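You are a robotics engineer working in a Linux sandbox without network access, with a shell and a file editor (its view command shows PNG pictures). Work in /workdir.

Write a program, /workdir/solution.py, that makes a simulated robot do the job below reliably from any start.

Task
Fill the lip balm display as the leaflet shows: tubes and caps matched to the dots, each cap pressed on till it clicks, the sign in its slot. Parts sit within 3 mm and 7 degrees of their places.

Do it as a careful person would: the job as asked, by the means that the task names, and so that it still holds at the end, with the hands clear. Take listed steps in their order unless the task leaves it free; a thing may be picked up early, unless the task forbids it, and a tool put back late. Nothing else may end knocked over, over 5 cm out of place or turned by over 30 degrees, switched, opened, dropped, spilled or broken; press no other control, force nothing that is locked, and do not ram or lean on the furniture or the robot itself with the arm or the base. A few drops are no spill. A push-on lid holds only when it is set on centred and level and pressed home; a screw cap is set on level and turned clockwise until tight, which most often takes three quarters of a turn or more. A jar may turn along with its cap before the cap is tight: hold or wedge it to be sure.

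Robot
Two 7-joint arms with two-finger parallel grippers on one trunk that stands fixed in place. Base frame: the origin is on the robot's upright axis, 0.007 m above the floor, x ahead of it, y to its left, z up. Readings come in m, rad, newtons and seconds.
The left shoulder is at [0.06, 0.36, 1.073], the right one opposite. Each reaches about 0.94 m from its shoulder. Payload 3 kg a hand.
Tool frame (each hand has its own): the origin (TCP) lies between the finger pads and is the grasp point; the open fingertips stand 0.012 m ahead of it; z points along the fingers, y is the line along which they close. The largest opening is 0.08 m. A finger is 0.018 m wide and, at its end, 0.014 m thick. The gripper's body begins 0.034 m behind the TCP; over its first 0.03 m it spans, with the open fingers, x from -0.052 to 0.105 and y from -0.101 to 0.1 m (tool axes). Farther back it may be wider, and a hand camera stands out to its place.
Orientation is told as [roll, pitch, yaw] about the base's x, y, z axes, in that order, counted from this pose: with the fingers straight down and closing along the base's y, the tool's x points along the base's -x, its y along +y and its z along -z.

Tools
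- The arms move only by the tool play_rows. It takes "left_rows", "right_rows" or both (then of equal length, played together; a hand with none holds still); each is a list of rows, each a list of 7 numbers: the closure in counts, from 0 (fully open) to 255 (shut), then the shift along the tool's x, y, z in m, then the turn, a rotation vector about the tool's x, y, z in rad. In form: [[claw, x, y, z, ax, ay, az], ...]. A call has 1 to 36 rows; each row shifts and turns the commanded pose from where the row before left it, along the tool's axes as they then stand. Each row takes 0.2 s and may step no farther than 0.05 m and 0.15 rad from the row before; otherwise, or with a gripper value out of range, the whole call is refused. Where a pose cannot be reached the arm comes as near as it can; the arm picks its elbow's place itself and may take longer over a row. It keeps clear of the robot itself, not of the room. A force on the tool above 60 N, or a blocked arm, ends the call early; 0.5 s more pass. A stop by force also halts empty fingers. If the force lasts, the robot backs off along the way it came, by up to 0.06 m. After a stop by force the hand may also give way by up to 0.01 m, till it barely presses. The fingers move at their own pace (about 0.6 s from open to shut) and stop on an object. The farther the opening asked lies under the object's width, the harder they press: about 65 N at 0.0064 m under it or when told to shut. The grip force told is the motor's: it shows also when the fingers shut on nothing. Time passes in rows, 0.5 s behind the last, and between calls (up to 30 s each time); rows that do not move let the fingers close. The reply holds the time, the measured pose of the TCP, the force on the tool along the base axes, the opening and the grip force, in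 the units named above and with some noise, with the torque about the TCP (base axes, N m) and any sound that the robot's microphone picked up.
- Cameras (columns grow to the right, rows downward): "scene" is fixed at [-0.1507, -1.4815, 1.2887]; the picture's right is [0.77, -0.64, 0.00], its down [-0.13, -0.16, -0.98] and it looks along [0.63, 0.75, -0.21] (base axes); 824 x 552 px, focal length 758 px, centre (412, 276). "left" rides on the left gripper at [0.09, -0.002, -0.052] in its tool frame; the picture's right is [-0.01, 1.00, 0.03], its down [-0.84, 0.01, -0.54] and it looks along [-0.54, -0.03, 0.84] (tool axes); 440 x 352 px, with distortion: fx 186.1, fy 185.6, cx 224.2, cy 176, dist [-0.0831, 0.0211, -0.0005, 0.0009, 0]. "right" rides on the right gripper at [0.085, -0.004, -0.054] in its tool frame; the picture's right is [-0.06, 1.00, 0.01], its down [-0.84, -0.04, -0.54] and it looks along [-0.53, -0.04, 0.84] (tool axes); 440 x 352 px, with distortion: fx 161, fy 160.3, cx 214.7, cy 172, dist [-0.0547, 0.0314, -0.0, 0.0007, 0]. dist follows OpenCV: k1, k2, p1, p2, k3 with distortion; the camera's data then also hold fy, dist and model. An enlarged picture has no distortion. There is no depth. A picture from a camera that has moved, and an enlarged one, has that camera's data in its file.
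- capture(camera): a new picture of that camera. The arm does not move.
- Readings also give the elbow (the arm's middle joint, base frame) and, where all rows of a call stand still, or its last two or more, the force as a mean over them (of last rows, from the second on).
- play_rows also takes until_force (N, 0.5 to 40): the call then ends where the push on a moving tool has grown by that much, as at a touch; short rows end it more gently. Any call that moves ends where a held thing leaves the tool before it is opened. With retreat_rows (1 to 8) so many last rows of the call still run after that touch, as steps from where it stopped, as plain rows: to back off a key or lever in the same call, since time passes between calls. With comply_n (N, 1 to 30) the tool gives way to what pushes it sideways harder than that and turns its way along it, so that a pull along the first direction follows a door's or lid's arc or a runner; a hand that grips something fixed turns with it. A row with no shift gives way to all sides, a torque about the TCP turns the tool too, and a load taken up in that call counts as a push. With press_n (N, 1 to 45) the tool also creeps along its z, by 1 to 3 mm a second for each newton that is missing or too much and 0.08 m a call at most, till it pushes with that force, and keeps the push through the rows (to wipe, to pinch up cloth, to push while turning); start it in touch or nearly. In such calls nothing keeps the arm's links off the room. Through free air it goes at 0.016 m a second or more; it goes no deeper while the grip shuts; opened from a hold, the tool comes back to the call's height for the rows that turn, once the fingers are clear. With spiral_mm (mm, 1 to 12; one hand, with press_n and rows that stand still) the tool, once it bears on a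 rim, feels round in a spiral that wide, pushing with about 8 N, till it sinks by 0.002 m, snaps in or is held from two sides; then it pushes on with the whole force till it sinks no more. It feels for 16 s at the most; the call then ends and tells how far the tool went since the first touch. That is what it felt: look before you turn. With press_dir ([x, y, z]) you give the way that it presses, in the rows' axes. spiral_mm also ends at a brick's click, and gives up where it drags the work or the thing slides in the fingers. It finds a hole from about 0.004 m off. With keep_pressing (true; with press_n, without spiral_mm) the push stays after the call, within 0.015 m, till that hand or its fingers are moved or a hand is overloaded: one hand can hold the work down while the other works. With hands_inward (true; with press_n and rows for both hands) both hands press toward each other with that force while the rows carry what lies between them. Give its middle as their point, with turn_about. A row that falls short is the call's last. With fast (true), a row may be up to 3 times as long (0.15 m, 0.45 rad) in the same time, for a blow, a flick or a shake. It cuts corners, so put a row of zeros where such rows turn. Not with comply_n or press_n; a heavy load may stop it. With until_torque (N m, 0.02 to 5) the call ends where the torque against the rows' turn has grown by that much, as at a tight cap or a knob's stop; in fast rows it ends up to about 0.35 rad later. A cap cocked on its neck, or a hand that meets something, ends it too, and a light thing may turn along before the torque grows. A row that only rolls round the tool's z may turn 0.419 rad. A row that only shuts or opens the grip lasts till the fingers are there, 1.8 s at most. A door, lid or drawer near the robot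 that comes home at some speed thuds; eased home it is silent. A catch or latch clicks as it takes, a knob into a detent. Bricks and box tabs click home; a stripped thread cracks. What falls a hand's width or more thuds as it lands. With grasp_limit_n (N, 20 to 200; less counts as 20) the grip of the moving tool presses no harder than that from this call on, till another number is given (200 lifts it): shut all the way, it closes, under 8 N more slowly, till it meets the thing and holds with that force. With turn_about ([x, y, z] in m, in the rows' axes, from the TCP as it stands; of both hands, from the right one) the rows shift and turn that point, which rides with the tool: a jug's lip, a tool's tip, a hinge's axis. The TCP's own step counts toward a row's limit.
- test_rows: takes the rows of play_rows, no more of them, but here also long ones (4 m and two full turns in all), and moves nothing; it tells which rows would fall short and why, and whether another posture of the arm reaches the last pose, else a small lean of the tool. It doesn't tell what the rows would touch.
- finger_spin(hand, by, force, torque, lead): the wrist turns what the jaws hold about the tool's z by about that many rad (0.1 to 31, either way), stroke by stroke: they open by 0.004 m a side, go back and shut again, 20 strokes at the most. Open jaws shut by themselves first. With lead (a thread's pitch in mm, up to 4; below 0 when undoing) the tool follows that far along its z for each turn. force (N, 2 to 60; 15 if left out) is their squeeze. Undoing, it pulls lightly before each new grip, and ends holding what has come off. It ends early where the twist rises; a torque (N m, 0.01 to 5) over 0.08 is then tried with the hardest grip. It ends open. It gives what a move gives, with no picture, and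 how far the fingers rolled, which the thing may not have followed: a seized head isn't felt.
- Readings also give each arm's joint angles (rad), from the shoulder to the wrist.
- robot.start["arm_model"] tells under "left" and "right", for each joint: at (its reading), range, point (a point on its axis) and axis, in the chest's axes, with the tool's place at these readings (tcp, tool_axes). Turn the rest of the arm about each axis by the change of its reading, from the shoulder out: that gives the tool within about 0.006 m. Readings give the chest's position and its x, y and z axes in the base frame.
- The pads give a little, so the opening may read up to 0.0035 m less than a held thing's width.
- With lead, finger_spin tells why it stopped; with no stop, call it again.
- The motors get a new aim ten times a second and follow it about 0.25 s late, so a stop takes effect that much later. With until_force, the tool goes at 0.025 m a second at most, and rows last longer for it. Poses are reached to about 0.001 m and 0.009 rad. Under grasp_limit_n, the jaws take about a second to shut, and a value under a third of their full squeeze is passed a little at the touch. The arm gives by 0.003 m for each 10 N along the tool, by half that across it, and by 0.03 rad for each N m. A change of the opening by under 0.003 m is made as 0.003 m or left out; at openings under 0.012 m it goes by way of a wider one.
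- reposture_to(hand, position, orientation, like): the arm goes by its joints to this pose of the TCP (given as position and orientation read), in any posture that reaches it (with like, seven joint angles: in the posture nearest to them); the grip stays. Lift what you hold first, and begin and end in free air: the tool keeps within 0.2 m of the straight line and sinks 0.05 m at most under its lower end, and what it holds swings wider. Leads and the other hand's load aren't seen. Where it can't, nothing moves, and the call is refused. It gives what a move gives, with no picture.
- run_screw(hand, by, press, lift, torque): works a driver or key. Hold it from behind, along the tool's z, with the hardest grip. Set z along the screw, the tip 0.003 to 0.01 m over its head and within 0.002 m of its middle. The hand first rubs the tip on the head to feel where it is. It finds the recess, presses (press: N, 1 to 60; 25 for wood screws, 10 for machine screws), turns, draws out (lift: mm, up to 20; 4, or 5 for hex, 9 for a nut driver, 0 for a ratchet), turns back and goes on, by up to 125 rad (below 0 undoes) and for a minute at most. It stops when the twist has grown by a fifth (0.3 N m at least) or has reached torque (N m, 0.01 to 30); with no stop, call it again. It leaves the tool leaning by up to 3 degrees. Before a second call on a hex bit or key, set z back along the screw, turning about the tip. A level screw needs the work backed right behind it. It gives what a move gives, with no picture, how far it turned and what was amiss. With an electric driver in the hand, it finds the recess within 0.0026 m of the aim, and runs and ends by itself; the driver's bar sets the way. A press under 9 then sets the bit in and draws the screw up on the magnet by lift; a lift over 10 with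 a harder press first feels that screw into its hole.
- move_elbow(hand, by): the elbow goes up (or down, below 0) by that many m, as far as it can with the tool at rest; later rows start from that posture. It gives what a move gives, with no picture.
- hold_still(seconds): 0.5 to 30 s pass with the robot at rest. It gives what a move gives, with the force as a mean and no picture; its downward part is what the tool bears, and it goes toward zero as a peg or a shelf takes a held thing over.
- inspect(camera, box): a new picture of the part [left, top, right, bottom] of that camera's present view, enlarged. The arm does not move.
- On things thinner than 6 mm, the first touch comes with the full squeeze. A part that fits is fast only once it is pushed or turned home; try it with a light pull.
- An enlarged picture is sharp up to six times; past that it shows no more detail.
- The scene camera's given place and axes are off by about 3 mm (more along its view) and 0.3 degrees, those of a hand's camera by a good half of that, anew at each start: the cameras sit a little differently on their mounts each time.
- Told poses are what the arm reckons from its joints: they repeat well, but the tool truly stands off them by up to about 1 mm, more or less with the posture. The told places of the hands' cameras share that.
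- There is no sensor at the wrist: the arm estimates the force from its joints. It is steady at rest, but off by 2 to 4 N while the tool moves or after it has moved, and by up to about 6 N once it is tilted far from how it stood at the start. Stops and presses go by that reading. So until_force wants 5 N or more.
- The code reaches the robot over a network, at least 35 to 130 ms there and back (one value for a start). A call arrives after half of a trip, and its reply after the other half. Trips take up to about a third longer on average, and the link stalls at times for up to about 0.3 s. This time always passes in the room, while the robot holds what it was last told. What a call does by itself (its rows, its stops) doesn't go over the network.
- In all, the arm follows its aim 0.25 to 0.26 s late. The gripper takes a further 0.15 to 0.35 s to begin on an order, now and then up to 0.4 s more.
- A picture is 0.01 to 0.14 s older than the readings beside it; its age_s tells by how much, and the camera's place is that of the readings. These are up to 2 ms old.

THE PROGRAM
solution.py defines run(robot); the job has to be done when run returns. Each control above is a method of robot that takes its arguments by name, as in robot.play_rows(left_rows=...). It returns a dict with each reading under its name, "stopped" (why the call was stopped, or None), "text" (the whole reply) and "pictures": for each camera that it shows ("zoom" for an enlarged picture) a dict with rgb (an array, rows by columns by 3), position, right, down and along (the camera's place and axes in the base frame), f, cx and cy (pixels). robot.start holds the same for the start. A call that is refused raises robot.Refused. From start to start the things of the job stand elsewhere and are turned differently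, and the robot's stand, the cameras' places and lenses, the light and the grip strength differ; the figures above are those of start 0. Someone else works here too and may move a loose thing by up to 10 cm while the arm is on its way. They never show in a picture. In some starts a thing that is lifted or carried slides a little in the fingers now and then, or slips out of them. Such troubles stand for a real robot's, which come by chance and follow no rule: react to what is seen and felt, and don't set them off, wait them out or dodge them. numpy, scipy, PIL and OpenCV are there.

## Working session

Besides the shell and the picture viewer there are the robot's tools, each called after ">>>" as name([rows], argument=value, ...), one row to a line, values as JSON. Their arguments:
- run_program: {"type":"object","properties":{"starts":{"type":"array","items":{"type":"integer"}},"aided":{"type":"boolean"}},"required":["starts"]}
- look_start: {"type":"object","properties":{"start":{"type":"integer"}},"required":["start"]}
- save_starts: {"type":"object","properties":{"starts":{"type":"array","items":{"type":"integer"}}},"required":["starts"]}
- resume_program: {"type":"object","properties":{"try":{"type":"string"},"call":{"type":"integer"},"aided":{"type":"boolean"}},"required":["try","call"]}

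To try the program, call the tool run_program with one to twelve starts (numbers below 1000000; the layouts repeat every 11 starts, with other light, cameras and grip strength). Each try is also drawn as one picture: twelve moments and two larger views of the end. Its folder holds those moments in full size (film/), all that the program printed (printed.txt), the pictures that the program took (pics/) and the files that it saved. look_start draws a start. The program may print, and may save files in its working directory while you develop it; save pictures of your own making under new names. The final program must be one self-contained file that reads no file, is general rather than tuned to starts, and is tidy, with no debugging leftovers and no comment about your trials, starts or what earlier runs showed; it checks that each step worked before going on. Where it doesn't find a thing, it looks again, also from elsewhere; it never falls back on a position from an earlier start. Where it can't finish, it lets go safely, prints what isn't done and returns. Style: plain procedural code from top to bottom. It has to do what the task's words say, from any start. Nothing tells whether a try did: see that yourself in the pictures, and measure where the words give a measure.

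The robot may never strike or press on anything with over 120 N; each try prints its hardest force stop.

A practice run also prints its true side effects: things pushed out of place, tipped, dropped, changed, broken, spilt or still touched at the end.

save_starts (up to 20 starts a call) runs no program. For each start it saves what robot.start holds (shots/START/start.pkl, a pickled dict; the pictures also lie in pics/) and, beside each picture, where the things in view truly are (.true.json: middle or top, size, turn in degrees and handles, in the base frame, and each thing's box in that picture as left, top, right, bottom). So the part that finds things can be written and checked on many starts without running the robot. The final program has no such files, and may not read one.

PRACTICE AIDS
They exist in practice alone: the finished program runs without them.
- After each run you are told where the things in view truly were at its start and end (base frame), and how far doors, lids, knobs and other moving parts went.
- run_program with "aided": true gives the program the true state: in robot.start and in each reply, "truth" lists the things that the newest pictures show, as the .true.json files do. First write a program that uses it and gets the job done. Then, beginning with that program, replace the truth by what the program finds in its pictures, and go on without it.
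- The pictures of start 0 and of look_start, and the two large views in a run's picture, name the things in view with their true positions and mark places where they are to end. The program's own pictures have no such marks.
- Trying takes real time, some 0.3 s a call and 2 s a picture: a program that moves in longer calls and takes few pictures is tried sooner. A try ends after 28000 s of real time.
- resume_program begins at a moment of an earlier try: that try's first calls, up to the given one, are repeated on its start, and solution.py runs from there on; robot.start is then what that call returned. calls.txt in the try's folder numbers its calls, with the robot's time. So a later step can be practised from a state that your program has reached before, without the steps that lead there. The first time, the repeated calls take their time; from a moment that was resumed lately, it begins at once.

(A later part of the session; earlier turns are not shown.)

```bash
cd /workdir && cat src/p1_head.py src/p2_world.py src/p3_motion.py
```

```text
"""Fill the lip balm display: back row tubes, their caps, front row tubes, their caps, then the sign.

Everything is found with the two hand cameras.  Known shapes are fitted to the edges in enlarged
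pictures, grasps are chosen for reach and clearance, and each step is looked at or felt afterwards.
A step that goes wrong raises RuntimeError; the robot then lets go safely, looks again and repeats it.

A pose is a pair (position, axes).  A thing is named by a pair (kind, colour).
"""
from itertools import chain, combinations, product

import cv2
import numpy as np
from scipy.spatial.transform import Rotation

MM = 0.001
DEG = np.pi / 180
UP = np.array([0.0, 0.0, 1.0])
FINGERS_DOWN = np.diag([-1.0, 1.0, -1.0])

# Colours as (hue in degrees, half width of the hue band, saturation from, saturation to).
COLOURS = {
    "red": (354, 17, 0.48, 1.1), "orange": (28, 12, 0.56, 1.1), "yellow": (53, 12, 0.52, 1.1),
    "green": (142, 32, 0.27, 1.1), "blue": (213, 17, 0.36, 1.1), "purple": (260, 22, 0.27, 1.1),
    "pink": (330, 28, 0.20, 0.48), "stripe": (160, 32, 0.17, 1.1),
}
BACK_ROW = ("red", "orange", "yellow", "green")
FRONT_ROW = ("blue", "purple", "pink")
SIGN, STAND = ("sign", "stripe"), ("stand", "wooden")
LEAFLET_STEPS = [[(kind, colour) for colour in row] for row in (BACK_ROW, FRONT_ROW) for kind in ("tube", "cap")]
LEAFLET_STEPS.append([SIGN])

# The kit's nominal shapes in mm.  All of them are multiplied by one scale, which is measured.
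# Stand frame: x toward its back, y to the left, z up from the mat.
HOLES = {"red": (10, 66, 47), "orange": (10, 22, 47), "yellow": (10, -22, 47), "green": (10, -66, 47),
         "blue": (-34, 44, 32), "purple": (-34, 0, 32), "pink": (-34, -44, 32)}
HOLE_RADIUS, HOLE_DEPTH, DOT_RADIUS, DOT_AHEAD = 8.45, 20.0, 4.0, 16.3
STAND_BLOCKS = (((-60, -90, 0), (60, 90, 32)), ((-14, -90, 0), (32.6, 90, 47)), ((38.2, -79, 0), (57.8, 79, 59)))
SLOT_X, SLOT_TOP, SLOT_DEPTH, SLOT_HALF_WIDTH, SLOT_HALF_LENGTH = 48.0, 59.0, 18.0, 2.8, 71.0
TUBE_RADIUS, TUBE_BODY, TUBE_LENGTH, FOOT_CHAMFER, NECK_RADIUS, NECK_CHAMFER = 8.05, 50.0, 64.0, 1.0, 6.7, 1.4
CAP_RADIUS, CAP_LENGTH, CAP_CHAMFER, CAP_PROUD = 8.25, 19.5, 1.0, 2.0
SIGN_HALF_LENGTH, SIGN_HEIGHT, SIGN_STRIPE, SIGN_THICKNESS = 70.0, 88.0, 6.0, 2.0
RADIUS = {"tube": TUBE_RADIUS, "cap": CAP_RADIUS, "sign": SIGN_THICKNESS / 2}
LENGTH = {"tube": TUBE_LENGTH, "cap": CAP_LENGTH, "sign": SIGN_HEIGHT}
COLOURED_LENGTH = {"tube": TUBE_BODY, "cap": CAP_LENGTH}

# The hand in the tool frame, in mm.  A finger's y counts from its pad's face.
PAD_HALF_WIDTH, PAD_BACK, PAD_FRONT, PAD_THICKNESS, PAD_MIDDLE = 8.7, -5.27, 10.27, 10.15, 3.4
FINGER_BOXES = (((-9, 0, -6), (9, 14.5, 12.2)), ((-10, 4, -15), (10, 21, -6)), ((-11, 8, -34), (11, 26.5, -15)))
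BODY_BOXES = (((-15, -101, -46), (15, 101, -34)), ((-22, -103, -110), (22, 103, -46)),
              ((-50, -90, -230), (50, 90, -110)), ((-52, -16, -80), (-27, 16, -36)), ((20, -6, -88), (72, 6, -58)))

# Grasps: the pads' height on a standing and on a fallen part (nominal mm), and how much wider the fingers open.
GRASP_HEIGHTS = {"tube": (44, 49), "cap": (14,)}
FALLEN_HEIGHTS = {"tube": (44, 37, 29, 21, 13, 6), "cap": (14, 9)}
PICK_SPARE, RELEASE_SPARE, SIGN_OPENING, SIGN_PICK_OPENING = 8 * MM, 5 * MM, 22 * MM, 34 * MM
PINCH_HEIGHT, HANDOVER_COST = SIGN_HEIGHT - 16.0, 5.0

# Where the hands go (x, |y|, z) to search the work top, with the band of x that they look at from there,
# and the corners of the area in which things are looked for.
LOOKOUTS = (((0.63, 0.16, 1.02), (0.67, 0.92)), ((0.73, 0.28, 1.0), (0.67, 0.92)),
            ((0.56, 0.22, 1.03), (0.52, 0.78)), ((0.76, 0.15, 1.03), (0.70, 0.98)), ((0.64, 0.42, 1.04), (0.55, 0.95)))
WORK_AREA = (0.45, -0.62), (0.96, 0.62)

# How far an arm's two long links may be stretched; they span 0.719 m.
REACH = 0.712

arms = {}
world = {}


# ---------------------------------------------------------------- geometry

def unit(vectors):
    return vectors / np.maximum(np.linalg.norm(vectors, axis=-1, keepdims=True), 1e-12)


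def turn(rotation_vector):
    return Rotation.from_rotvec(rotation_vector).as_matrix()


def yawed(angle):
    cos, sin = np.cos(angle), np.sin(angle)
    return np.array([[cos, -sin, 0.0], [sin, cos, 0.0], [0.0, 0.0, 1.0]])


def yaw_of(axes):
    return np.arctan2(axes[1, 0], axes[0, 0])


def wrap(angle):
    return (angle + np.pi) % (2 * np.pi) - np.pi


def angle_between(a, b):
    return np.arctan2(np.linalg.norm(np.cross(a, b)), a @ b)


def rotation_between(a, b):
    """The shortest turn that takes direction a to direction b; a half turn goes about x."""
    return turn(unit(np.cross(a, b) + (1e-10, 0, 0)) * angle_between(a, b))


def direction(slant, heading):
    """The direction that leans from upright by slant, toward heading."""
    return np.array([np.sin(slant) * np.cos(heading), np.sin(slant) * np.sin(heading), np.cos(slant)])


def axes_along(axis):
    """Axes that have this direction as their z, and a level y."""
    return rotation_between(UP, axis) @ yawed(np.arctan2(axis[1], axis[0]))


def is_upright(pose):
    return pose[1][2, 2] > np.cos(10 * DEG)


def tool_axes(yaw, tilt=0.0):
    """Fingers down and closing level, then tilted about the closing line; above zero lowers the camera."""
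    return yawed(yaw) @ turn([0.0, -tilt, 0.0]) @ FINGERS_DOWN


def size(nominal_mm):
    return np.asarray(nominal_mm, float) * MM * world["scale"]


def placed(pose, nominal_mm):
    """A point of a thing, given in the thing's own nominal millimetres, in the base frame."""
    return pose[0] + size(nominal_mm) @ pose[1].T


def shifted(pose, by):
    return pose[0] + by, pose[1]


def drawn_back(tool, distance):
    return shifted(tool, -distance * tool[1][:, 2])


def turned_about(pose, point, rotation_vector):
    change = turn(rotation_vector)
    return point + change @ (pose[0] - point), change @ pose[1]


def in_frame(frame, pose):
    return frame[1].T @ (pose[0] - frame[0]), frame[1].T @ pose[1]


def from_frame(frame, pose):
    return frame[0] + frame[1] @ pose[0], frame[1] @ pose[1]


def tool_holding(pose, in_hand):
    """Where the tool is when the thing that it holds is at this pose."""
    axes = pose[1] @ in_hand[1].T
    return pose[0] - axes @ in_hand[0], axes


def corners(low, high):
    return np.array(list(product(*zip(low, high))), float)


def gaps_to(boxes, points):
    """Each point's distance from the nearest of these boxes."""
    outside = np.maximum(np.maximum(boxes[:, 0] - points[:, None], points[:, None] - boxes[:, 1]), 0)
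    return np.sqrt(np.sum(outside ** 2, axis=2).min(axis=1))


def lowest_corner(boxes, normal):
    return np.min(boxes * normal, axis=1).sum(axis=1).min()


def middle_of(thing, pose):
    return placed(pose, (0, 0, LENGTH[thing[0]] / 2))


def lowest(part, pose):
    """The height of a tube's or a cap's lowest point."""
    along, across = abs(pose[1][2, 2]), np.linalg.norm(pose[1][:2, 2])
    return middle_of(part, pose)[2] - size(LENGTH[part[0]] / 2 * along + RADIUS[part[0]] * across)


def named(thing):
    return thing[0] if thing in (SIGN, STAND) else f"{thing[1]} {thing[0]}"


# ---------------------------------------------------------------- what stands where
# world["loose"] holds the poses of the things that lie about, world["done"] names those in their places.

def seat_of(thing):
    """A thing's pose in the finished display."""
    if thing == SIGN:
        point = (SLOT_X, 0, SLOT_TOP - SLOT_DEPTH)
    else:
        point = np.add(HOLES[thing[1]], (0, 0, TUBE_BODY * (thing[0] == "cap") - HOLE_DEPTH))
    return placed(world["stand"], point), world["stand"][1]


def held_pose(arm):
    return from_frame(arm["at"], arm["in_hand"])


def known_poses():
    poses = {**world["loose"], **{thing: seat_of(thing) for thing in world["done"]}}
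    for arm in arms.values():
        if arm["held"]:
            poses[arm["held"]] = held_pose(arm)
    return poses


def bounds_of(thing):
    """The corners of a thing's bounding box in its own nominal millimetres."""
    if thing == STAND:
        return corners(STAND_BLOCKS[0][0], (*STAND_BLOCKS[0][1][:2], SLOT_TOP))
    radius = RADIUS[thing[0]]
    half = SIGN_HALF_LENGTH if thing == SIGN else radius
    return corners((-radius, -half, 0), (radius, half, LENGTH[thing[0]]))


def solids(*left_out):
    """The known things as beads (x, y, z, radius) for the round ones and boxes (pose, low, high) for the rest."""
    beads, boxes = [np.zeros((0, 4))], []
    if world["stand"] and STAND not in left_out:
        boxes += [(world["stand"], size(low), size(high)) for low, high in STAND_BLOCKS]
    for thing, pose in known_poses().items():
        if thing == SIGN and thing not in left_out:
            boxes.append((pose, *size(bounds_of(SIGN)[[0, -1]])))
        elif thing not in left_out:
            levels = np.linspace(5.5, LENGTH[thing[0]] - 5.5, int(LENGTH[thing[0]] / 6))
            centres = placed(pose, levels[:, None] * UP)
            beads.append(np.c_[centres, np.full(len(levels), size(RADIUS[thing[0]]))])
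    return np.concatenate(beads), boxes


def box_spots(pose, low, high, spacing, radius=0.0):
    """Rows of (x, y, z, radius) that cover a box's faces."""
    steps = (np.linspace(*each) for each in zip(low, high, ((high - low) / spacing).astype(int) + 2))
    points = np.stack(np.meshgrid(*steps), axis=-1).reshape(-1, 3)
    points = pose[0] + points[np.any((points == low) | (points == high), axis=1)] @ pose[1].T
    return np.c_[points, np.full(len(points), radius)]


def obstacles(near, *left_out):
    """The known things around a point as rows of (x, y, z, radius)."""
    beads, boxes = solids(*left_out)
    spots = np.concatenate([beads] + [box_spots(*box, (0.006, 0.006, 0.01)) for box in boxes])
    return spots[(np.linalg.norm(spots[:, :2] - near[:2], axis=1) < 0.19) & (spots[:, 2] > world["mat"] + MM)]


def hand_boxes(width):
    """The fingers (the first six) and the hand's body as boxes (low, high) in the tool frame."""
    finger = np.multiply(FINGER_BOXES, MM) + [0, width / 2, 0]
    return np.concatenate([finger, np.sort(finger * [1, -1, 1], axis=1), np.multiply(BODY_BOXES, MM)])


def boxes_with_camera(arm, width):
    camera = arm["camera_place"] + (0.004, 0, -0.005)
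    return np.concatenate([hand_boxes(width), [[camera - 0.015, camera + 0.015]]])


def hidden_test(*left_out):
    """A function that tells which points a view cannot see for the hands and the other known things."""
    beads, boxes = solids(*left_out)

    def hidden(view, points):
        sight, to_beads = points - view["eye"], beads[:, :3] - view["eye"]
        distance = np.linalg.norm(sight, axis=1, keepdims=True)
        along = sight / distance @ to_beads.T
        near = np.sum(to_beads ** 2, axis=1) - along ** 2 < (beads[:, 3] + 0.5 * MM) ** 2
        poses, lows, highs = zip(*boxes, *view["hands"])
        origins, axes = (np.array(each) for each in zip(*poses))
        starts, ways = (view["eye"] - origins)[:, None] @ axes, sight @ axes + 1e-9
        a, b = (np.array(lows)[:, None] - starts) / ways, (np.array(highs)[:, None] - starts) / ways
        enters, leaves = np.minimum(a, b).max(axis=2), np.maximum(a, b).min(axis=2)
        return (np.any(near & (along > 0) & (along < distance + 4 * MM), axis=1)
                | np.any((enters < leaves) & (leaves > 0) & (enters < 0.995), axis=0))

    return hidden


def support_height(points):
    """The height of the mat or the stand under each point."""
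    local = (points - world["stand"][0]) @ world["stand"][1]
    height = np.zeros(len(points))
    for low, high in size(STAND_BLOCKS):
        height[np.all((local[:, :2] > low[:2]) & (local[:, :2] < high[:2]), axis=1)] = high[2]
    return world["mat"] + height


# ---------------------------------------------------------------- moving the arms
# An arm's "aim" is its commanded pose, "at" its measured one.  "held" names the thing in its fingers,
# and "in_hand" is that thing's pose in the tool frame.

def note(reply):
    for name, arm in arms.items():
        axes = Rotation.from_euler("xyz", reply[name + "_orientation"]).as_matrix() @ FINGERS_DOWN
        arm["at"] = np.array(reply[name + "_position"], float), axes
        arm["width"], arm["force"] = reply[name + "_width"], np.array(reply[name + "_ft_force"], float)
        arm["joints"] = np.array(reply[name + "_joint angles"], float)
    world["clicks"] += "snap" in reply["text"] or "click" in reply["text"]


def start_arms(robot):
    start = robot.start
    for name, side in (("left", 1), ("right", -1)):
        shoulder = np.add(start["chest position"], start["arm_model"][name]["point"][0])
        arms[name] = {"name": name, "side": side, "shoulder": shoulder, "claw": 0, "held": None,
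                      "white": np.ones(3), "camera_shift": np.zeros(3)}
    note(start)
    for name, arm in arms.items():
        picture = start["pictures"][name]
        arm["aim"], arm["first_joints"] = arm["at"], arm["joints"]
        arm["camera_place"], arm["camera_axes"] = in_frame(arm["at"], camera_pose(picture))
        arm["lens"] = np.array([[picture["f"], 0, picture["cx"]],
                                [0, picture.get("fy", picture["f"]), picture["cy"]], [0, 0, 1]], float)
        arm["distortion"] = np.array(picture.get("dist", [0] * 5), float)
        arm["picture_size"] = np.array(picture["rgb"].shape[1::-1])


def other_arm(arm):
    return arms["left" if arm["name"] == "right" else "right"]


def innermost_first():
    """The arms in the order in which they can leave without being in each other's way."""
    return sorted(arms.values(), key=lambda arm: arm["side"] * arm["at"][0][1])


def play(robot, arm, poses, step=0.046, still=0, **options):
    """Move through the poses in rows no longer than step.  Returns why the arm stopped early, or None."""
    rows, here = [], arm["aim"]
    for pose in poses:
        shift, turning = pose[0] - here[0], Rotation.from_matrix(here[1].T @ pose[1]).as_rotvec()
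        count = int(max(np.linalg.norm(shift) / step, np.linalg.norm(turning) / 0.14)) + 1
        for i in range(count):
            axes = here[1] @ turn(turning * i / count)
            rows.append([arm["claw"], *(shift @ axes / count).tolist(), *(turning / count).tolist()])
        here = pose
    rows += [[arm["claw"], 0, 0, 0, 0, 0, 0]] * still
    arm["aim"] = here
    for first in range(0, len(rows), 36):
        reply = robot.play_rows(**{arm["name"] + "_rows": rows[first:first + 36]}, **options)
        note(reply)
        if reply["stopped"]:
            break
    if reply["stopped"] or np.linalg.norm(arm["force"]) < 7:
        if np.linalg.norm(arm["at"][0] - here[0]) > 0.6 * MM:
            arm["aim"] = arm["at"][0], here[1]
        if Rotation.from_matrix(here[1].T @ arm["at"][1]).magnitude() > 0.025:
            arm["aim"] = arm["at"]
    if arm["held"] and (arm["width"] < 0.3 * size(RADIUS[arm["held"][0]]) or "left the tool" in reply["text"]):
        lost, arm["held"] = arm["held"], None
        raise RuntimeError(f"the {named(lost)} is no longer between the fingers")
    return reply["stopped"]


def move(robot, arm, poses, step=0.046):
    """A move through free air, which ends at rest on the last pose."""
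    for _ in range(3):
        stopped = play(robot, arm, poses, step, still=2)
        if stopped:
            raise RuntimeError(f"the {arm['name']} arm was stopped: {stopped}")
        miss = np.linalg.norm(arm["at"][0] - poses[-1][0])
        if miss < 1.5 * MM:
            return
        poses = poses[-1:]
    if miss > 5 * MM:
        raise RuntimeError(f"the {arm['name']} arm fell {miss / MM:.0f} mm short")


def lower_till_touch(robot, arm, distance, force):
    """Go straight down by at most this distance.  Returns whether something was touched."""
    return bool(play(robot, arm, [shifted(arm["aim"], -distance * UP)], 0.004, until_force=force))


def rise(robot, arm, distance):
    move(robot, arm, [shifted(arm["aim"], distance * UP)], 0.02)


def wrist_turn(arm, pose):
    """The tool's turn about its own axis as the middle of the wrist's range and the angle from there."""
    outward = pose[0] - arm["shoulder"]
    middle = np.arctan2(outward[1], outward[0]) - arm["side"] * 45 * DEG
    level = rotation_between(pose[1][:, 2], -UP) @ pose[1] @ FINGERS_DOWN
    return middle, wrap(yaw_of(level) - middle)


def stretch(arm, point, pointing):
    """How far the arm's two long links must reach for this place of the tool."""
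    wrist = point - 0.207 * pointing - arm["shoulder"]
    along = wrist @ pointing
    return np.hypot(np.sqrt(max(wrist @ wrist - along ** 2, 0)) - 0.088, along)


def raised_to(arm, pose, height):
    """The pose lifted to this height, and drawn toward the shoulder if it would be out of reach there."""
    pose = shifted(pose, max(height - pose[0][2], 0) * UP)
    for _ in range(25):
        if stretch(arm, pose[0], pose[1][:, 2]) > REACH:
            pose = shifted(pose, 0.003 * unit((arm["shoulder"] - pose[0]) * (1, 1, 0)))
    return pose


def lifted_clear(arm, pose):
    """The pose lifted so far that the hand and its load pass over whatever stands near it."""
    thing = arm["held"]
    if thing in (None, SIGN):
        hanging = np.linalg.norm(arm["in_hand"][0]) if thing else 0.045
        return raised_to(arm, pose, world["mat"] + (0.15 if thing or SIGN in world["done"] else 0.12) + hanging)
    hand = [box_spots(pose, *box, 0.04)[:, :3] for box in boxes_with_camera(arm, arm["width"])]
    points = np.concatenate(hand + [placed(from_frame(pose, arm["in_hand"]), bounds_of(thing))])
    spots = obstacles(pose[0], thing)
    near = np.linalg.norm(points[:, None, :2] - spots[:, :2], axis=2) < 0.04
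    tallest = np.max(near * (spots[:, 2] + spots[:, 3]), axis=1, initial=world["mat"] + size(TUBE_LENGTH))
    return raised_to(arm, pose, pose[0][2] + np.max(tallest - points[:, 2]) + 0.014)


def travel(robot, arm, pose):
    """Go up till clear and across to above the pose, turning the wrist the way that it can."""
    step = 0.025 if arm["held"] else 0.045
    start, end = lifted_clear(arm, arm["aim"]), lifted_clear(arm, pose)
    first, last = sum(wrist_turn(arm, start)), sum(wrist_turn(arm, end))
    turning = abs(last - first) + angle_between(start[1][:, 2], end[1][:, 2])
    count = int(max(np.linalg.norm(end[0] - start[0]) / step, turning / 0.135)) + 1
    path = [raised_to(arm, arm["aim"], min(arm["aim"][0][2] + 0.04, start[0][2])), start, start]
    for share in np.arange(1, count) / count:
        pointing = unit(start[1][:, 2] + share * (end[1][:, 2] - start[1][:, 2]))
        axes = rotation_between(-UP, pointing) @ tool_axes(first + share * (last - first))
        path.append(lifted_clear(arm, (start[0] + share * (end[0] - start[0]), axes)))
    move(robot, arm, path + [end], step + MM)


def is_wound_up(arm):
    """Whether the shoulder's and the upper arm's turning joints have drifted against each other."""
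    return np.abs(arm["joints"][[0, 2]]).max() > 1.2


def park(robot, arm):
    """Take the hand out to its side, and bring a wound-up arm back to an easy posture there."""
    place = np.array([0.60, arm["side"] * 0.43, 1.04])
    if np.linalg.norm(arm["at"][0] - place) > 0.01:
        travel(robot, arm, (place, tool_axes(0)))
    if is_wound_up(arm):
        note(robot.reposture_to(hand=arm["name"], position=place.tolist(), orientation=[0, 0, 0],
                                like=arm["first_joints"].tolist()))
        arm["aim"] = arm["at"]


def claw_for(width):
    return int(np.clip(round(255 * (1 - width / 0.08)), 0, 255))


def set_fingers(robot, arm, width, **options):
    """Open or shut the fingers where the hand stands and wait till they are there."""
    arm["claw"] = claw_for(width)
    for _ in range(4):
        before = arm["width"]
        play(robot, arm, [], still=3, **options)
        if abs(arm["width"] - width) < 1.5 * MM or abs(arm["width"] - before) < 0.3 * MM:
            break
```

```bash
cd /workdir && cat src/p4_vision.py
```

```text
# ---------------------------------------------------------------- pictures

def camera_pose(picture):
    left, _, right = np.linalg.svd(np.array([picture["right"], picture["down"], picture["along"]], float).T)
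    return np.array(picture["position"], float), left @ right


def make_view(arm, picture):
    """A picture with its corrected camera, where the hands were at that moment, and its colours."""
    camera = camera_pose(picture)
    tool = tool_holding(camera, (arm["camera_place"], arm["camera_axes"]))
    view = {"eye": camera[0] + tool[1] @ arm["camera_shift"], "axes": camera[1], "f": float(picture["f"]),
            "centre": np.array([picture["cx"], picture["cy"]], float), "arm": arm, "tool": tool,
            "hands": [(each["at"], *box) for each in arms.values()
                      for box in hand_boxes(each["width"] + (0 if each["held"] else 2 * MM))],
            "raw": cv2.GaussianBlur(picture["rgb"].astype(np.float32), (0, 0), 0.8)}
    set_colours(view)
    return view


def set_colours(view):
    view["rgb"] = view["raw"] / np.float32(view["arm"]["white"])
    view["hsv"], view["maps"] = cv2.cvtColor(view["rgb"], cv2.COLOR_RGB2HSV), {}


def look(robot, arm, points, margin=0.01):
    """An enlarged picture from the hand's camera that frames these points with a margin (m) around them."""
    eye, axes = from_frame(arm["at"], (arm["camera_place"], arm["camera_axes"]))
    local = (np.reshape(points, (-1, 3)) - eye) @ axes
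    depth = np.maximum(local[:, 2:], 0.02)
    flat = np.clip(np.concatenate([local[:, :2] - margin, local[:, :2] + margin]) / np.tile(depth, (2, 1)), -1.4, 1.4)
    pixels = cv2.projectPoints(np.c_[flat, np.ones(len(flat))], np.zeros(3), np.zeros(3),
                               arm["lens"], arm["distortion"])[0][:, 0]
    full = arm["picture_size"]
    low, high = np.clip(pixels.min(axis=0), 0, full), np.clip(pixels.max(axis=0), 0, full)
    half = full / 2 * np.clip(np.max((high - low) / full), 0.17, 0.99)
    middle = np.clip((low + high) / 2, half, full - half)
    reply = robot.inspect(camera=arm["name"], box=np.r_[middle - half, middle + half].astype(int).tolist())
    return make_view(arm, reply["pictures"]["zoom"])


def project(view, points):
    local = (points - view["eye"]) @ view["axes"]
    return view["centre"] + view["f"] * local[..., :2] / np.maximum(local[..., 2:], 0.005)


def rays(view, pixels):
    flat = (np.asarray(pixels, float) - view["centre"]) / view["f"]
    return np.concatenate([flat, np.ones_like(flat[..., :1])], axis=-1) @ view["axes"].T


def on_level(view, pixels, height):
    ray = rays(view, pixels)
    return view["eye"] + ray * ((height - view["eye"][2]) / np.minimum(ray[..., 2:], -0.01))


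def pixels_per_metre(view, point):
    return view["f"] / max((point - view["eye"]) @ view["axes"][:, 2], 0.01)


def in_picture(view, pixels, margin=0):
    height, width = view["rgb"].shape[:2]
    return np.all((pixels >= margin) & (pixels <= np.array([width, height]) - 1 - margin), axis=-1)


def sample(image, pixels):
    pixels = np.float32(pixels)
    return cv2.remap(image, pixels[..., 0], pixels[..., 1], cv2.INTER_LINEAR, borderMode=cv2.BORDER_REPLICATE)


def colour_map(view, colour):
    """How well each pixel matches one of the kit's colours, from 0 to 1."""
    if colour not in view["maps"]:
        hue, half_width, least, most = COLOURS[colour]
        h, s, v = cv2.split(view["hsv"])
        off = np.abs((h - hue + 180) % 360 - 180)
        match = np.clip((half_width - off) / 6 + 0.5, 0, 1) * np.clip((s - least) / 0.14 + 0.5, 0, 1)
        view["maps"][colour] = match * np.clip((most - s) / 0.06 + 0.5, 0, 1) * np.clip((v - 12) / 12, 0, 1)
    return view["maps"][colour]


def colour_mask(view, colour):
    """The pixels of a colour, leaving out broad areas such as a wooden top of a similar shade."""
    if (colour, "mask") not in view["maps"]:
        mask = colour_map(view, colour) > 0.5
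        if colour in ("orange", "yellow"):
            span = int(0.04 * view["f"] / max(view["eye"][2] - world["mat"], 0.1)) | 1
            saturation = view["hsv"][..., 1]
            broad = cv2.morphologyEx(cv2.medianBlur(saturation, 5), cv2.MORPH_OPEN, np.ones((span, span), np.uint8))
            mask &= saturation > broad + 0.1
        view["maps"][colour, "mask"] = cv2.morphologyEx(np.uint8(mask), cv2.MORPH_OPEN, np.ones((2, 2), np.uint8))
    return view["maps"][colour, "mask"]


def blobs(view, colour, least=6):
    """The connected patches of a colour, each as an array of pixels."""
    count, labels, stats, _ = cv2.connectedComponentsWithStats(colour_mask(view, colour))
    biggest = sorted(range(1, count), key=lambda i: -stats[i, cv2.CC_STAT_AREA])[:25]
    return [np.argwhere(labels == i)[:, ::-1].astype(float) for i in biggest if stats[i, cv2.CC_STAT_AREA] >= least]


def balance_white(view):
    """Take the pale mat, which fills most of the work area, as the camera's white."""
    height, width = view["raw"].shape[:2]
    spots = on_level(view, np.dstack(np.meshgrid(np.arange(width), np.arange(height))), world["mat"])
    pixels = view["raw"][(np.abs(spots[..., 0] - 0.76) < 0.1) & (np.abs(spots[..., 1]) < 0.3)]
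    palest = pixels.min(axis=1)
    white = np.median(pixels[palest >= np.median(palest)], axis=0)
    view["arm"]["white"] = white / white.mean()
    set_colours(view)


# ---------------------------------------------------------------- fitting outlines to edges
# An outline is a list of strokes (points, outward directions, what lies inside, directions along it).
# What lies inside is a colour's name, "dark", "light" or "any".

def line(start, end, outward, inside, count):
    points = np.linspace(start, end, count)
    return points, np.tile(outward, (count, 1)), inside, np.tile(unit(points[-1] - points[0]), (count, 1))


def arc(centre, a, b, radius, angles, inside, outward=None):
    spokes = np.cos(angles)[:, None] * a + np.sin(angles)[:, None] * b
    along = -np.sin(angles)[:, None] * a + np.cos(angles)[:, None] * b
    return centre + radius * spokes, spokes if outward is None else np.broadcast_to(outward, spokes.shape), inside, along


def find_edges(view, pixels, normals, inside, reach, sheen):
    """Along each normal, the offset in pixels of the best edge of the wanted kind, and whether there is one.

    A glossy part may show its colour only from sheen pixels inside its edge.
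    """
    steps = np.arange(-np.ceil(reach) - 3, np.ceil(reach) + 3.1, 0.5)
    track = pixels[:, None] + steps[:, None] * normals[:, None]
    side = normals[:, None, ::-1] * [1.2, -1.2]
    strip = (sample(view["rgb"], track) + sample(view["rgb"], track + side) + sample(view["rgb"], track - side)) / 3
    change = strip[:, 8:-4] - strip[:, 4:-8]
    strength = np.linalg.norm(change, axis=2)
    if inside in COLOURS:
        deep, within, beyond = (sample(colour_map(view, inside), track[:, 6:-6] + away * normals[:, None])
                                for away in (-sheen, -3, 3))
        fitting = np.clip(np.maximum(deep, within) - beyond, 0, 1)
    elif inside == "any":
        fitting = np.ones_like(strength)
    else:
        fitting = (change.sum(axis=2) > 0) == (inside == "dark")
    offsets = steps[6:-6]
    peak = np.zeros_like(strength, bool)
    peak[:, 1:-1] = (strength[:, 1:-1] >= strength[:, :-2]) & (strength[:, 1:-1] > strength[:, 2:])
    contrast = strength / (strip[:, 6:-6].mean(axis=2) + 40)
    score = peak * fitting * np.minimum(contrast, 0.5) * (contrast > 0.045) * np.exp(-0.7 * (offsets / reach) ** 2)
    best = np.clip(score.argmax(axis=1), 1, len(offsets) - 2)
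    rows = np.arange(len(best))
    before, at, after = strength[rows, best - 1], strength[rows, best], strength[rows, best + 1]
    fine = np.clip((after - before) / np.maximum(2 * (2 * at - before - after), 1e-6), -1, 1)
    return offsets[best] + 0.5 * fine, score[rows, best] > 0.015


def match_outline(view, strokes, reach, hidden):
    """For the outline's points: the normals, the edges' places, which are in sight and which have an edge."""
    points, outward, along = (np.concatenate([stroke[i] for stroke in strokes]) for i in (0, 1, 3))
    insides = np.concatenate([[stroke[2]] * len(stroke[0]) for stroke in strokes])
    pixels = project(view, points)
    normals = unit(project(view, points + 1e-4 * along) - pixels)[:, ::-1] * [1, -1]
    normals *= np.where(np.sum(normals * (project(view, points + 1e-4 * outward) - pixels), axis=1) < 0, -1, 1)[:, None]
    in_sight = in_picture(view, pixels, 4) & ~hidden(view, points)
    offsets, found = np.zeros(len(points)), np.zeros(len(points), bool)
    sheen = max(1.5 * MM * pixels_per_metre(view, points[0]), 3)
    for inside in set(insides[in_sight]):
        chosen = in_sight & (insides == inside)
        offsets[chosen], found[chosen] = find_edges(view, pixels[chosen], normals[chosen], inside, reach, sheen)
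    return normals, pixels + offsets[:, None] * normals, in_sight, found


def fit_outline(views, outline, spread, search, hidden):
    """Adjust the numbers that outline(numbers, view) takes, from zero, till it lies on the pictures' edges.

    spread says how far each number is expected to be off, search how far (m) to look for edges at first.
    Returns the numbers, the share of the visible outline that lies on an edge, and that many points.
    """
    spread = np.asarray(spread, float)
    free = np.flatnonzero(spread > 0)
    numbers = np.zeros(len(spread))

    def pixels_of(values, view):
        return project(view, np.concatenate([stroke[0] for stroke in outline(values, view)]))

    for narrowing in (1.0, 0.7, 0.45, 0.25, 0.1, 0.0):
        misses, slopes, widths, visible = [], [], [], 0
        for view in views:
            strokes = outline(numbers, view)
            # Misses count in pixels, or in quarter millimetres where the pixels are finer than that.
            pixel = 1 / pixels_per_metre(view, strokes[0][0][0])
            grain = max(0.25 * MM / pixel, 1.0)
            reach = float(np.clip(search * narrowing / pixel / grain, 3, 45))
            normals, edges, in_sight, found = match_outline(view, strokes, reach * grain, hidden)
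            normals, now = normals / grain, pixels_of(numbers, view)
            moved = [pixels_of(numbers + 0.01 * spread * (np.arange(len(spread)) == i), view) for i in free]
            slopes.append(np.array([100 * np.sum(normals * (then - now), axis=1) for then in moved]).T[found])
            misses.append(np.sum(normals * (edges - now), axis=1)[found])
            widths.append(np.full(found.sum(), reach))
            visible += in_sight.sum()
        miss, slope, width = np.concatenate(misses), np.concatenate(slopes), np.concatenate(widths)
        step = np.zeros(len(free))
        for tightening in (0.6, 0.4, 0.25, 0.15, 0.1):
            tolerance = np.maximum(width * tightening, 0.7)
            weight = 1 / (1 + ((miss - slope @ step) / tolerance) ** 2) ** 2 / np.maximum(tolerance, 1.0) ** 2
            step = np.linalg.solve((slope.T * weight) @ slope + np.eye(len(free)),
                                   (slope.T * weight) @ miss - numbers[free] / spread[free])
        numbers[free] += step * spread[free]
    good = int(np.sum(np.abs(miss - slope @ step) < 1.3))
    return numbers, good / max(visible, 1), good


def fit_pose(views, thing, pose, shift, turning, search, pivot=(0, 0, 0)):
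    """Refine a thing's pose.  shift is the expected error along the base axes, turning that about its own."""
    centre, hidden = placed(pose, pivot), hidden_test(thing, ("tube", thing[1]))
    inner = placed(pose, np.linspace(bounds_of(thing), bounds_of(thing).mean(axis=0), 3).reshape(-1, 3))
    views = [view for view in views if in_picture(view, project(view, inner)).any()]
    if not views:
        return pose, 0.0

    def adjusted(numbers):
        return shifted(turned_about(pose, centre, pose[1] @ numbers[3:]), numbers[:3])

    spread = [*np.broadcast_to(shift, 3), *np.broadcast_to(turning, 3)]
    numbers, share, count = fit_outline(views, lambda n, view: outline_of(thing, adjusted(n), view, pose),
                                        spread, search, hidden)
    return adjusted(numbers), share if count >= 15 else 0.0


# ---------------------------------------------------------------- the shapes' outlines

def pad_outline(tool, width):
    """The pads' edges as the hand's own camera sees them."""
    strokes, x = [], PAD_HALF_WIDTH
    for side in (-1, 1):
        inner, short, outer = side * (width / 2 / MM + np.array([1.5, PAD_THICKNESS - 1, PAD_THICKNESS]))
        strokes += [line([x, outer, PAD_BACK + 1], [x, outer, PAD_FRONT - 3], [0, side, 0], "dark", 10),
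                    line([-x, inner, PAD_BACK], [-x, short, PAD_BACK], [-1, 0, -1], "dark", 8),
                    line([x, inner, PAD_FRONT], [x, short, PAD_FRONT], [0, 0, 1], "dark", 8)]
    return [(tool[0] + points @ tool[1].T * MM, outward @ tool[1].T, inside, along @ tool[1].T)
            for points, outward, inside, along in strokes]


def stand_outline(pose):
    """The dots, the empty holes, the slot and the upper edges of the blocks."""
    x, y, _ = pose[1].T
    circle = np.linspace(0, 2 * np.pi, 16, endpoint=False)
    strokes = []
    for colour, hole in HOLES.items():
        strokes.append(arc(placed(pose, hole) - size(DOT_AHEAD) * x, x, y, size(DOT_RADIUS), circle, colour))
        if ("tube", colour) not in world["done"]:
            strokes.append(arc(placed(pose, hole), x, y, size(HOLE_RADIUS), circle, "dark"))
    for (front, right, _), (back, left, top) in STAND_BLOCKS:
        ends = placed(pose, [(front, right + 5, top), (front, left - 5, top)])
        strokes.append(line(*ends, -x, "any", 12))
        for side in (left, right):
            ends = placed(pose, [(front + 3, side, top), (min(back - 3, front + 42), side, top)])
            strokes.append(line(*ends, y, "any", 5))
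    for side in (-1, 1):
        edge, end = SLOT_X + side * SLOT_HALF_WIDTH, side * SLOT_HALF_LENGTH
        strokes.append(line(*placed(pose, [(edge, -68, SLOT_TOP), (edge, 68, SLOT_TOP)]), side * x, "dark", 12))
        ends = placed(pose, [(SLOT_X - 1.5, end, SLOT_TOP), (SLOT_X + 1.5, end, SLOT_TOP)])
        strokes.append(line(*ends, side * y, "dark", 3))
    return strokes


def round_outline(pose, view, radius, low, high, inside, chamfers, count):
    """The silhouette of a cylinder that runs from low to high along the pose's z.

    chamfers tells how much each end's rim is cut back, or None to leave that end out.
    """
    axis = pose[1][:, 2]
    to_eye = view["eye"] - pose[0]
    facing = to_eye - axis * (to_eye @ axis)
    a, b = unit(facing), np.cross(axis, unit(facing))
    grazing = np.arccos(min(size(radius) / max(np.linalg.norm(facing), 1e-6), 1.0))
    strokes = []
    for side in (-1, 1):
        spoke = np.cos(grazing) * a + side * np.sin(grazing) * b
        foot = pose[0] + size(radius) * spoke
        strokes.append(line(foot + axis * size(low + 2), foot + axis * size(high - 2.5), spoke, inside, count))
    for cut, level, way in zip(chamfers, (low, high), (-1, 1)):
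        if cut is not None:
            elevation = np.arctan2(way * (to_eye @ axis - size(level)), np.linalg.norm(facing))
            rim = (level - way * cut, radius) if abs(elevation) > 45 * DEG else (level, radius - cut)
            angles, shade = np.linspace(-1.0, 1.0, 11) + np.pi * (elevation > 0), inside
            if 0 < elevation < 30 * DEG:
                # At a low angle an end mirrors the room, so that its near rim shows as well as its far one.
                angles, shade = np.r_[angles[::2], angles[1::2] + np.pi], "any"
            strokes.append(arc(pose[0] + axis * size(rim[0]), a, b, size(rim[1]), angles, shade, way * axis))
    return strokes


def tube_outline(pose, view, colour):
    axis = pose[1][:, 2]
    facing = unit(np.cross(np.cross(axis, view["eye"] - pose[0]), axis))
    collar = arc(placed(pose, (0, 0, TUBE_BODY)), facing, np.cross(axis, facing), size(NECK_RADIUS),
                 np.linspace(-0.9, 0.9, 11), colour, axis)
    body = round_outline(pose, view, TUBE_RADIUS, 0, TUBE_BODY, colour, (FOOT_CHAMFER, None), 14)
    neck = round_outline(pose, view, NECK_RADIUS, TUBE_BODY + 2, TUBE_LENGTH, "any", (None, NECK_CHAMFER), 5)
    return body + [collar] + neck


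def shows_face(view, pose):
    """Whether the sign at this pose is seen from far enough round to show its green stripe."""
    return abs(unit(view["eye"] - placed(pose, (0, 0, SIGN_HEIGHT))) @ pose[1][:, 0]) > 0.3


def sign_outline(pose, view, face_on):
    """The sign's green stripe and its other edges, or, seen edge on, the sides of its bright top."""
    x, y, z = pose[1].T
    half, top, low = SIGN_HALF_LENGTH, SIGN_HEIGHT, SIGN_HEIGHT - SIGN_STRIPE
    if not face_on:
        return [line(*placed(pose, [(face, 3 - half, top), (face, half - 3, top)]), face * x, "light", 30)
                for face in (-SIGN_THICKNESS / 2, SIGN_THICKNESS / 2)]
    face = np.sign((view["eye"] - pose[0]) @ x) * SIGN_THICKNESS / 2
    levels = (top, z, "stripe", 24), (low, -z, "stripe", 24), (0, -z, "any", 8)
    strokes = [line(*placed(pose, [(face, 2 - half, level), (face, half - 2, level)]), *rest) for level, *rest in levels]
    for side in (-1, 1):
        for start, end, inside, count in ((low + 1.5, top - 1.5, "stripe", 6), (12, low - 2, "any", 14)):
            ends = placed(pose, [(face, side * half, start), (face, side * half, end)])
            strokes.append(line(*ends, side * y, inside, count))
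    return strokes


def outline_of(thing, pose, view, first_guess):
    """A tube's z runs from its foot, a cap's from its mouth, the sign's from its lower edge (x goes through it)."""
    kind, colour = thing
    if kind == "tube":
        return tube_outline(pose, view, colour)
    if kind == "cap":
        return round_outline(pose, view, CAP_RADIUS, 0, CAP_LENGTH, colour, (0, CAP_CHAMFER), 8)
    return sign_outline(pose, view, shows_face(view, first_guess)) if kind == "sign" else stand_outline(pose)
```

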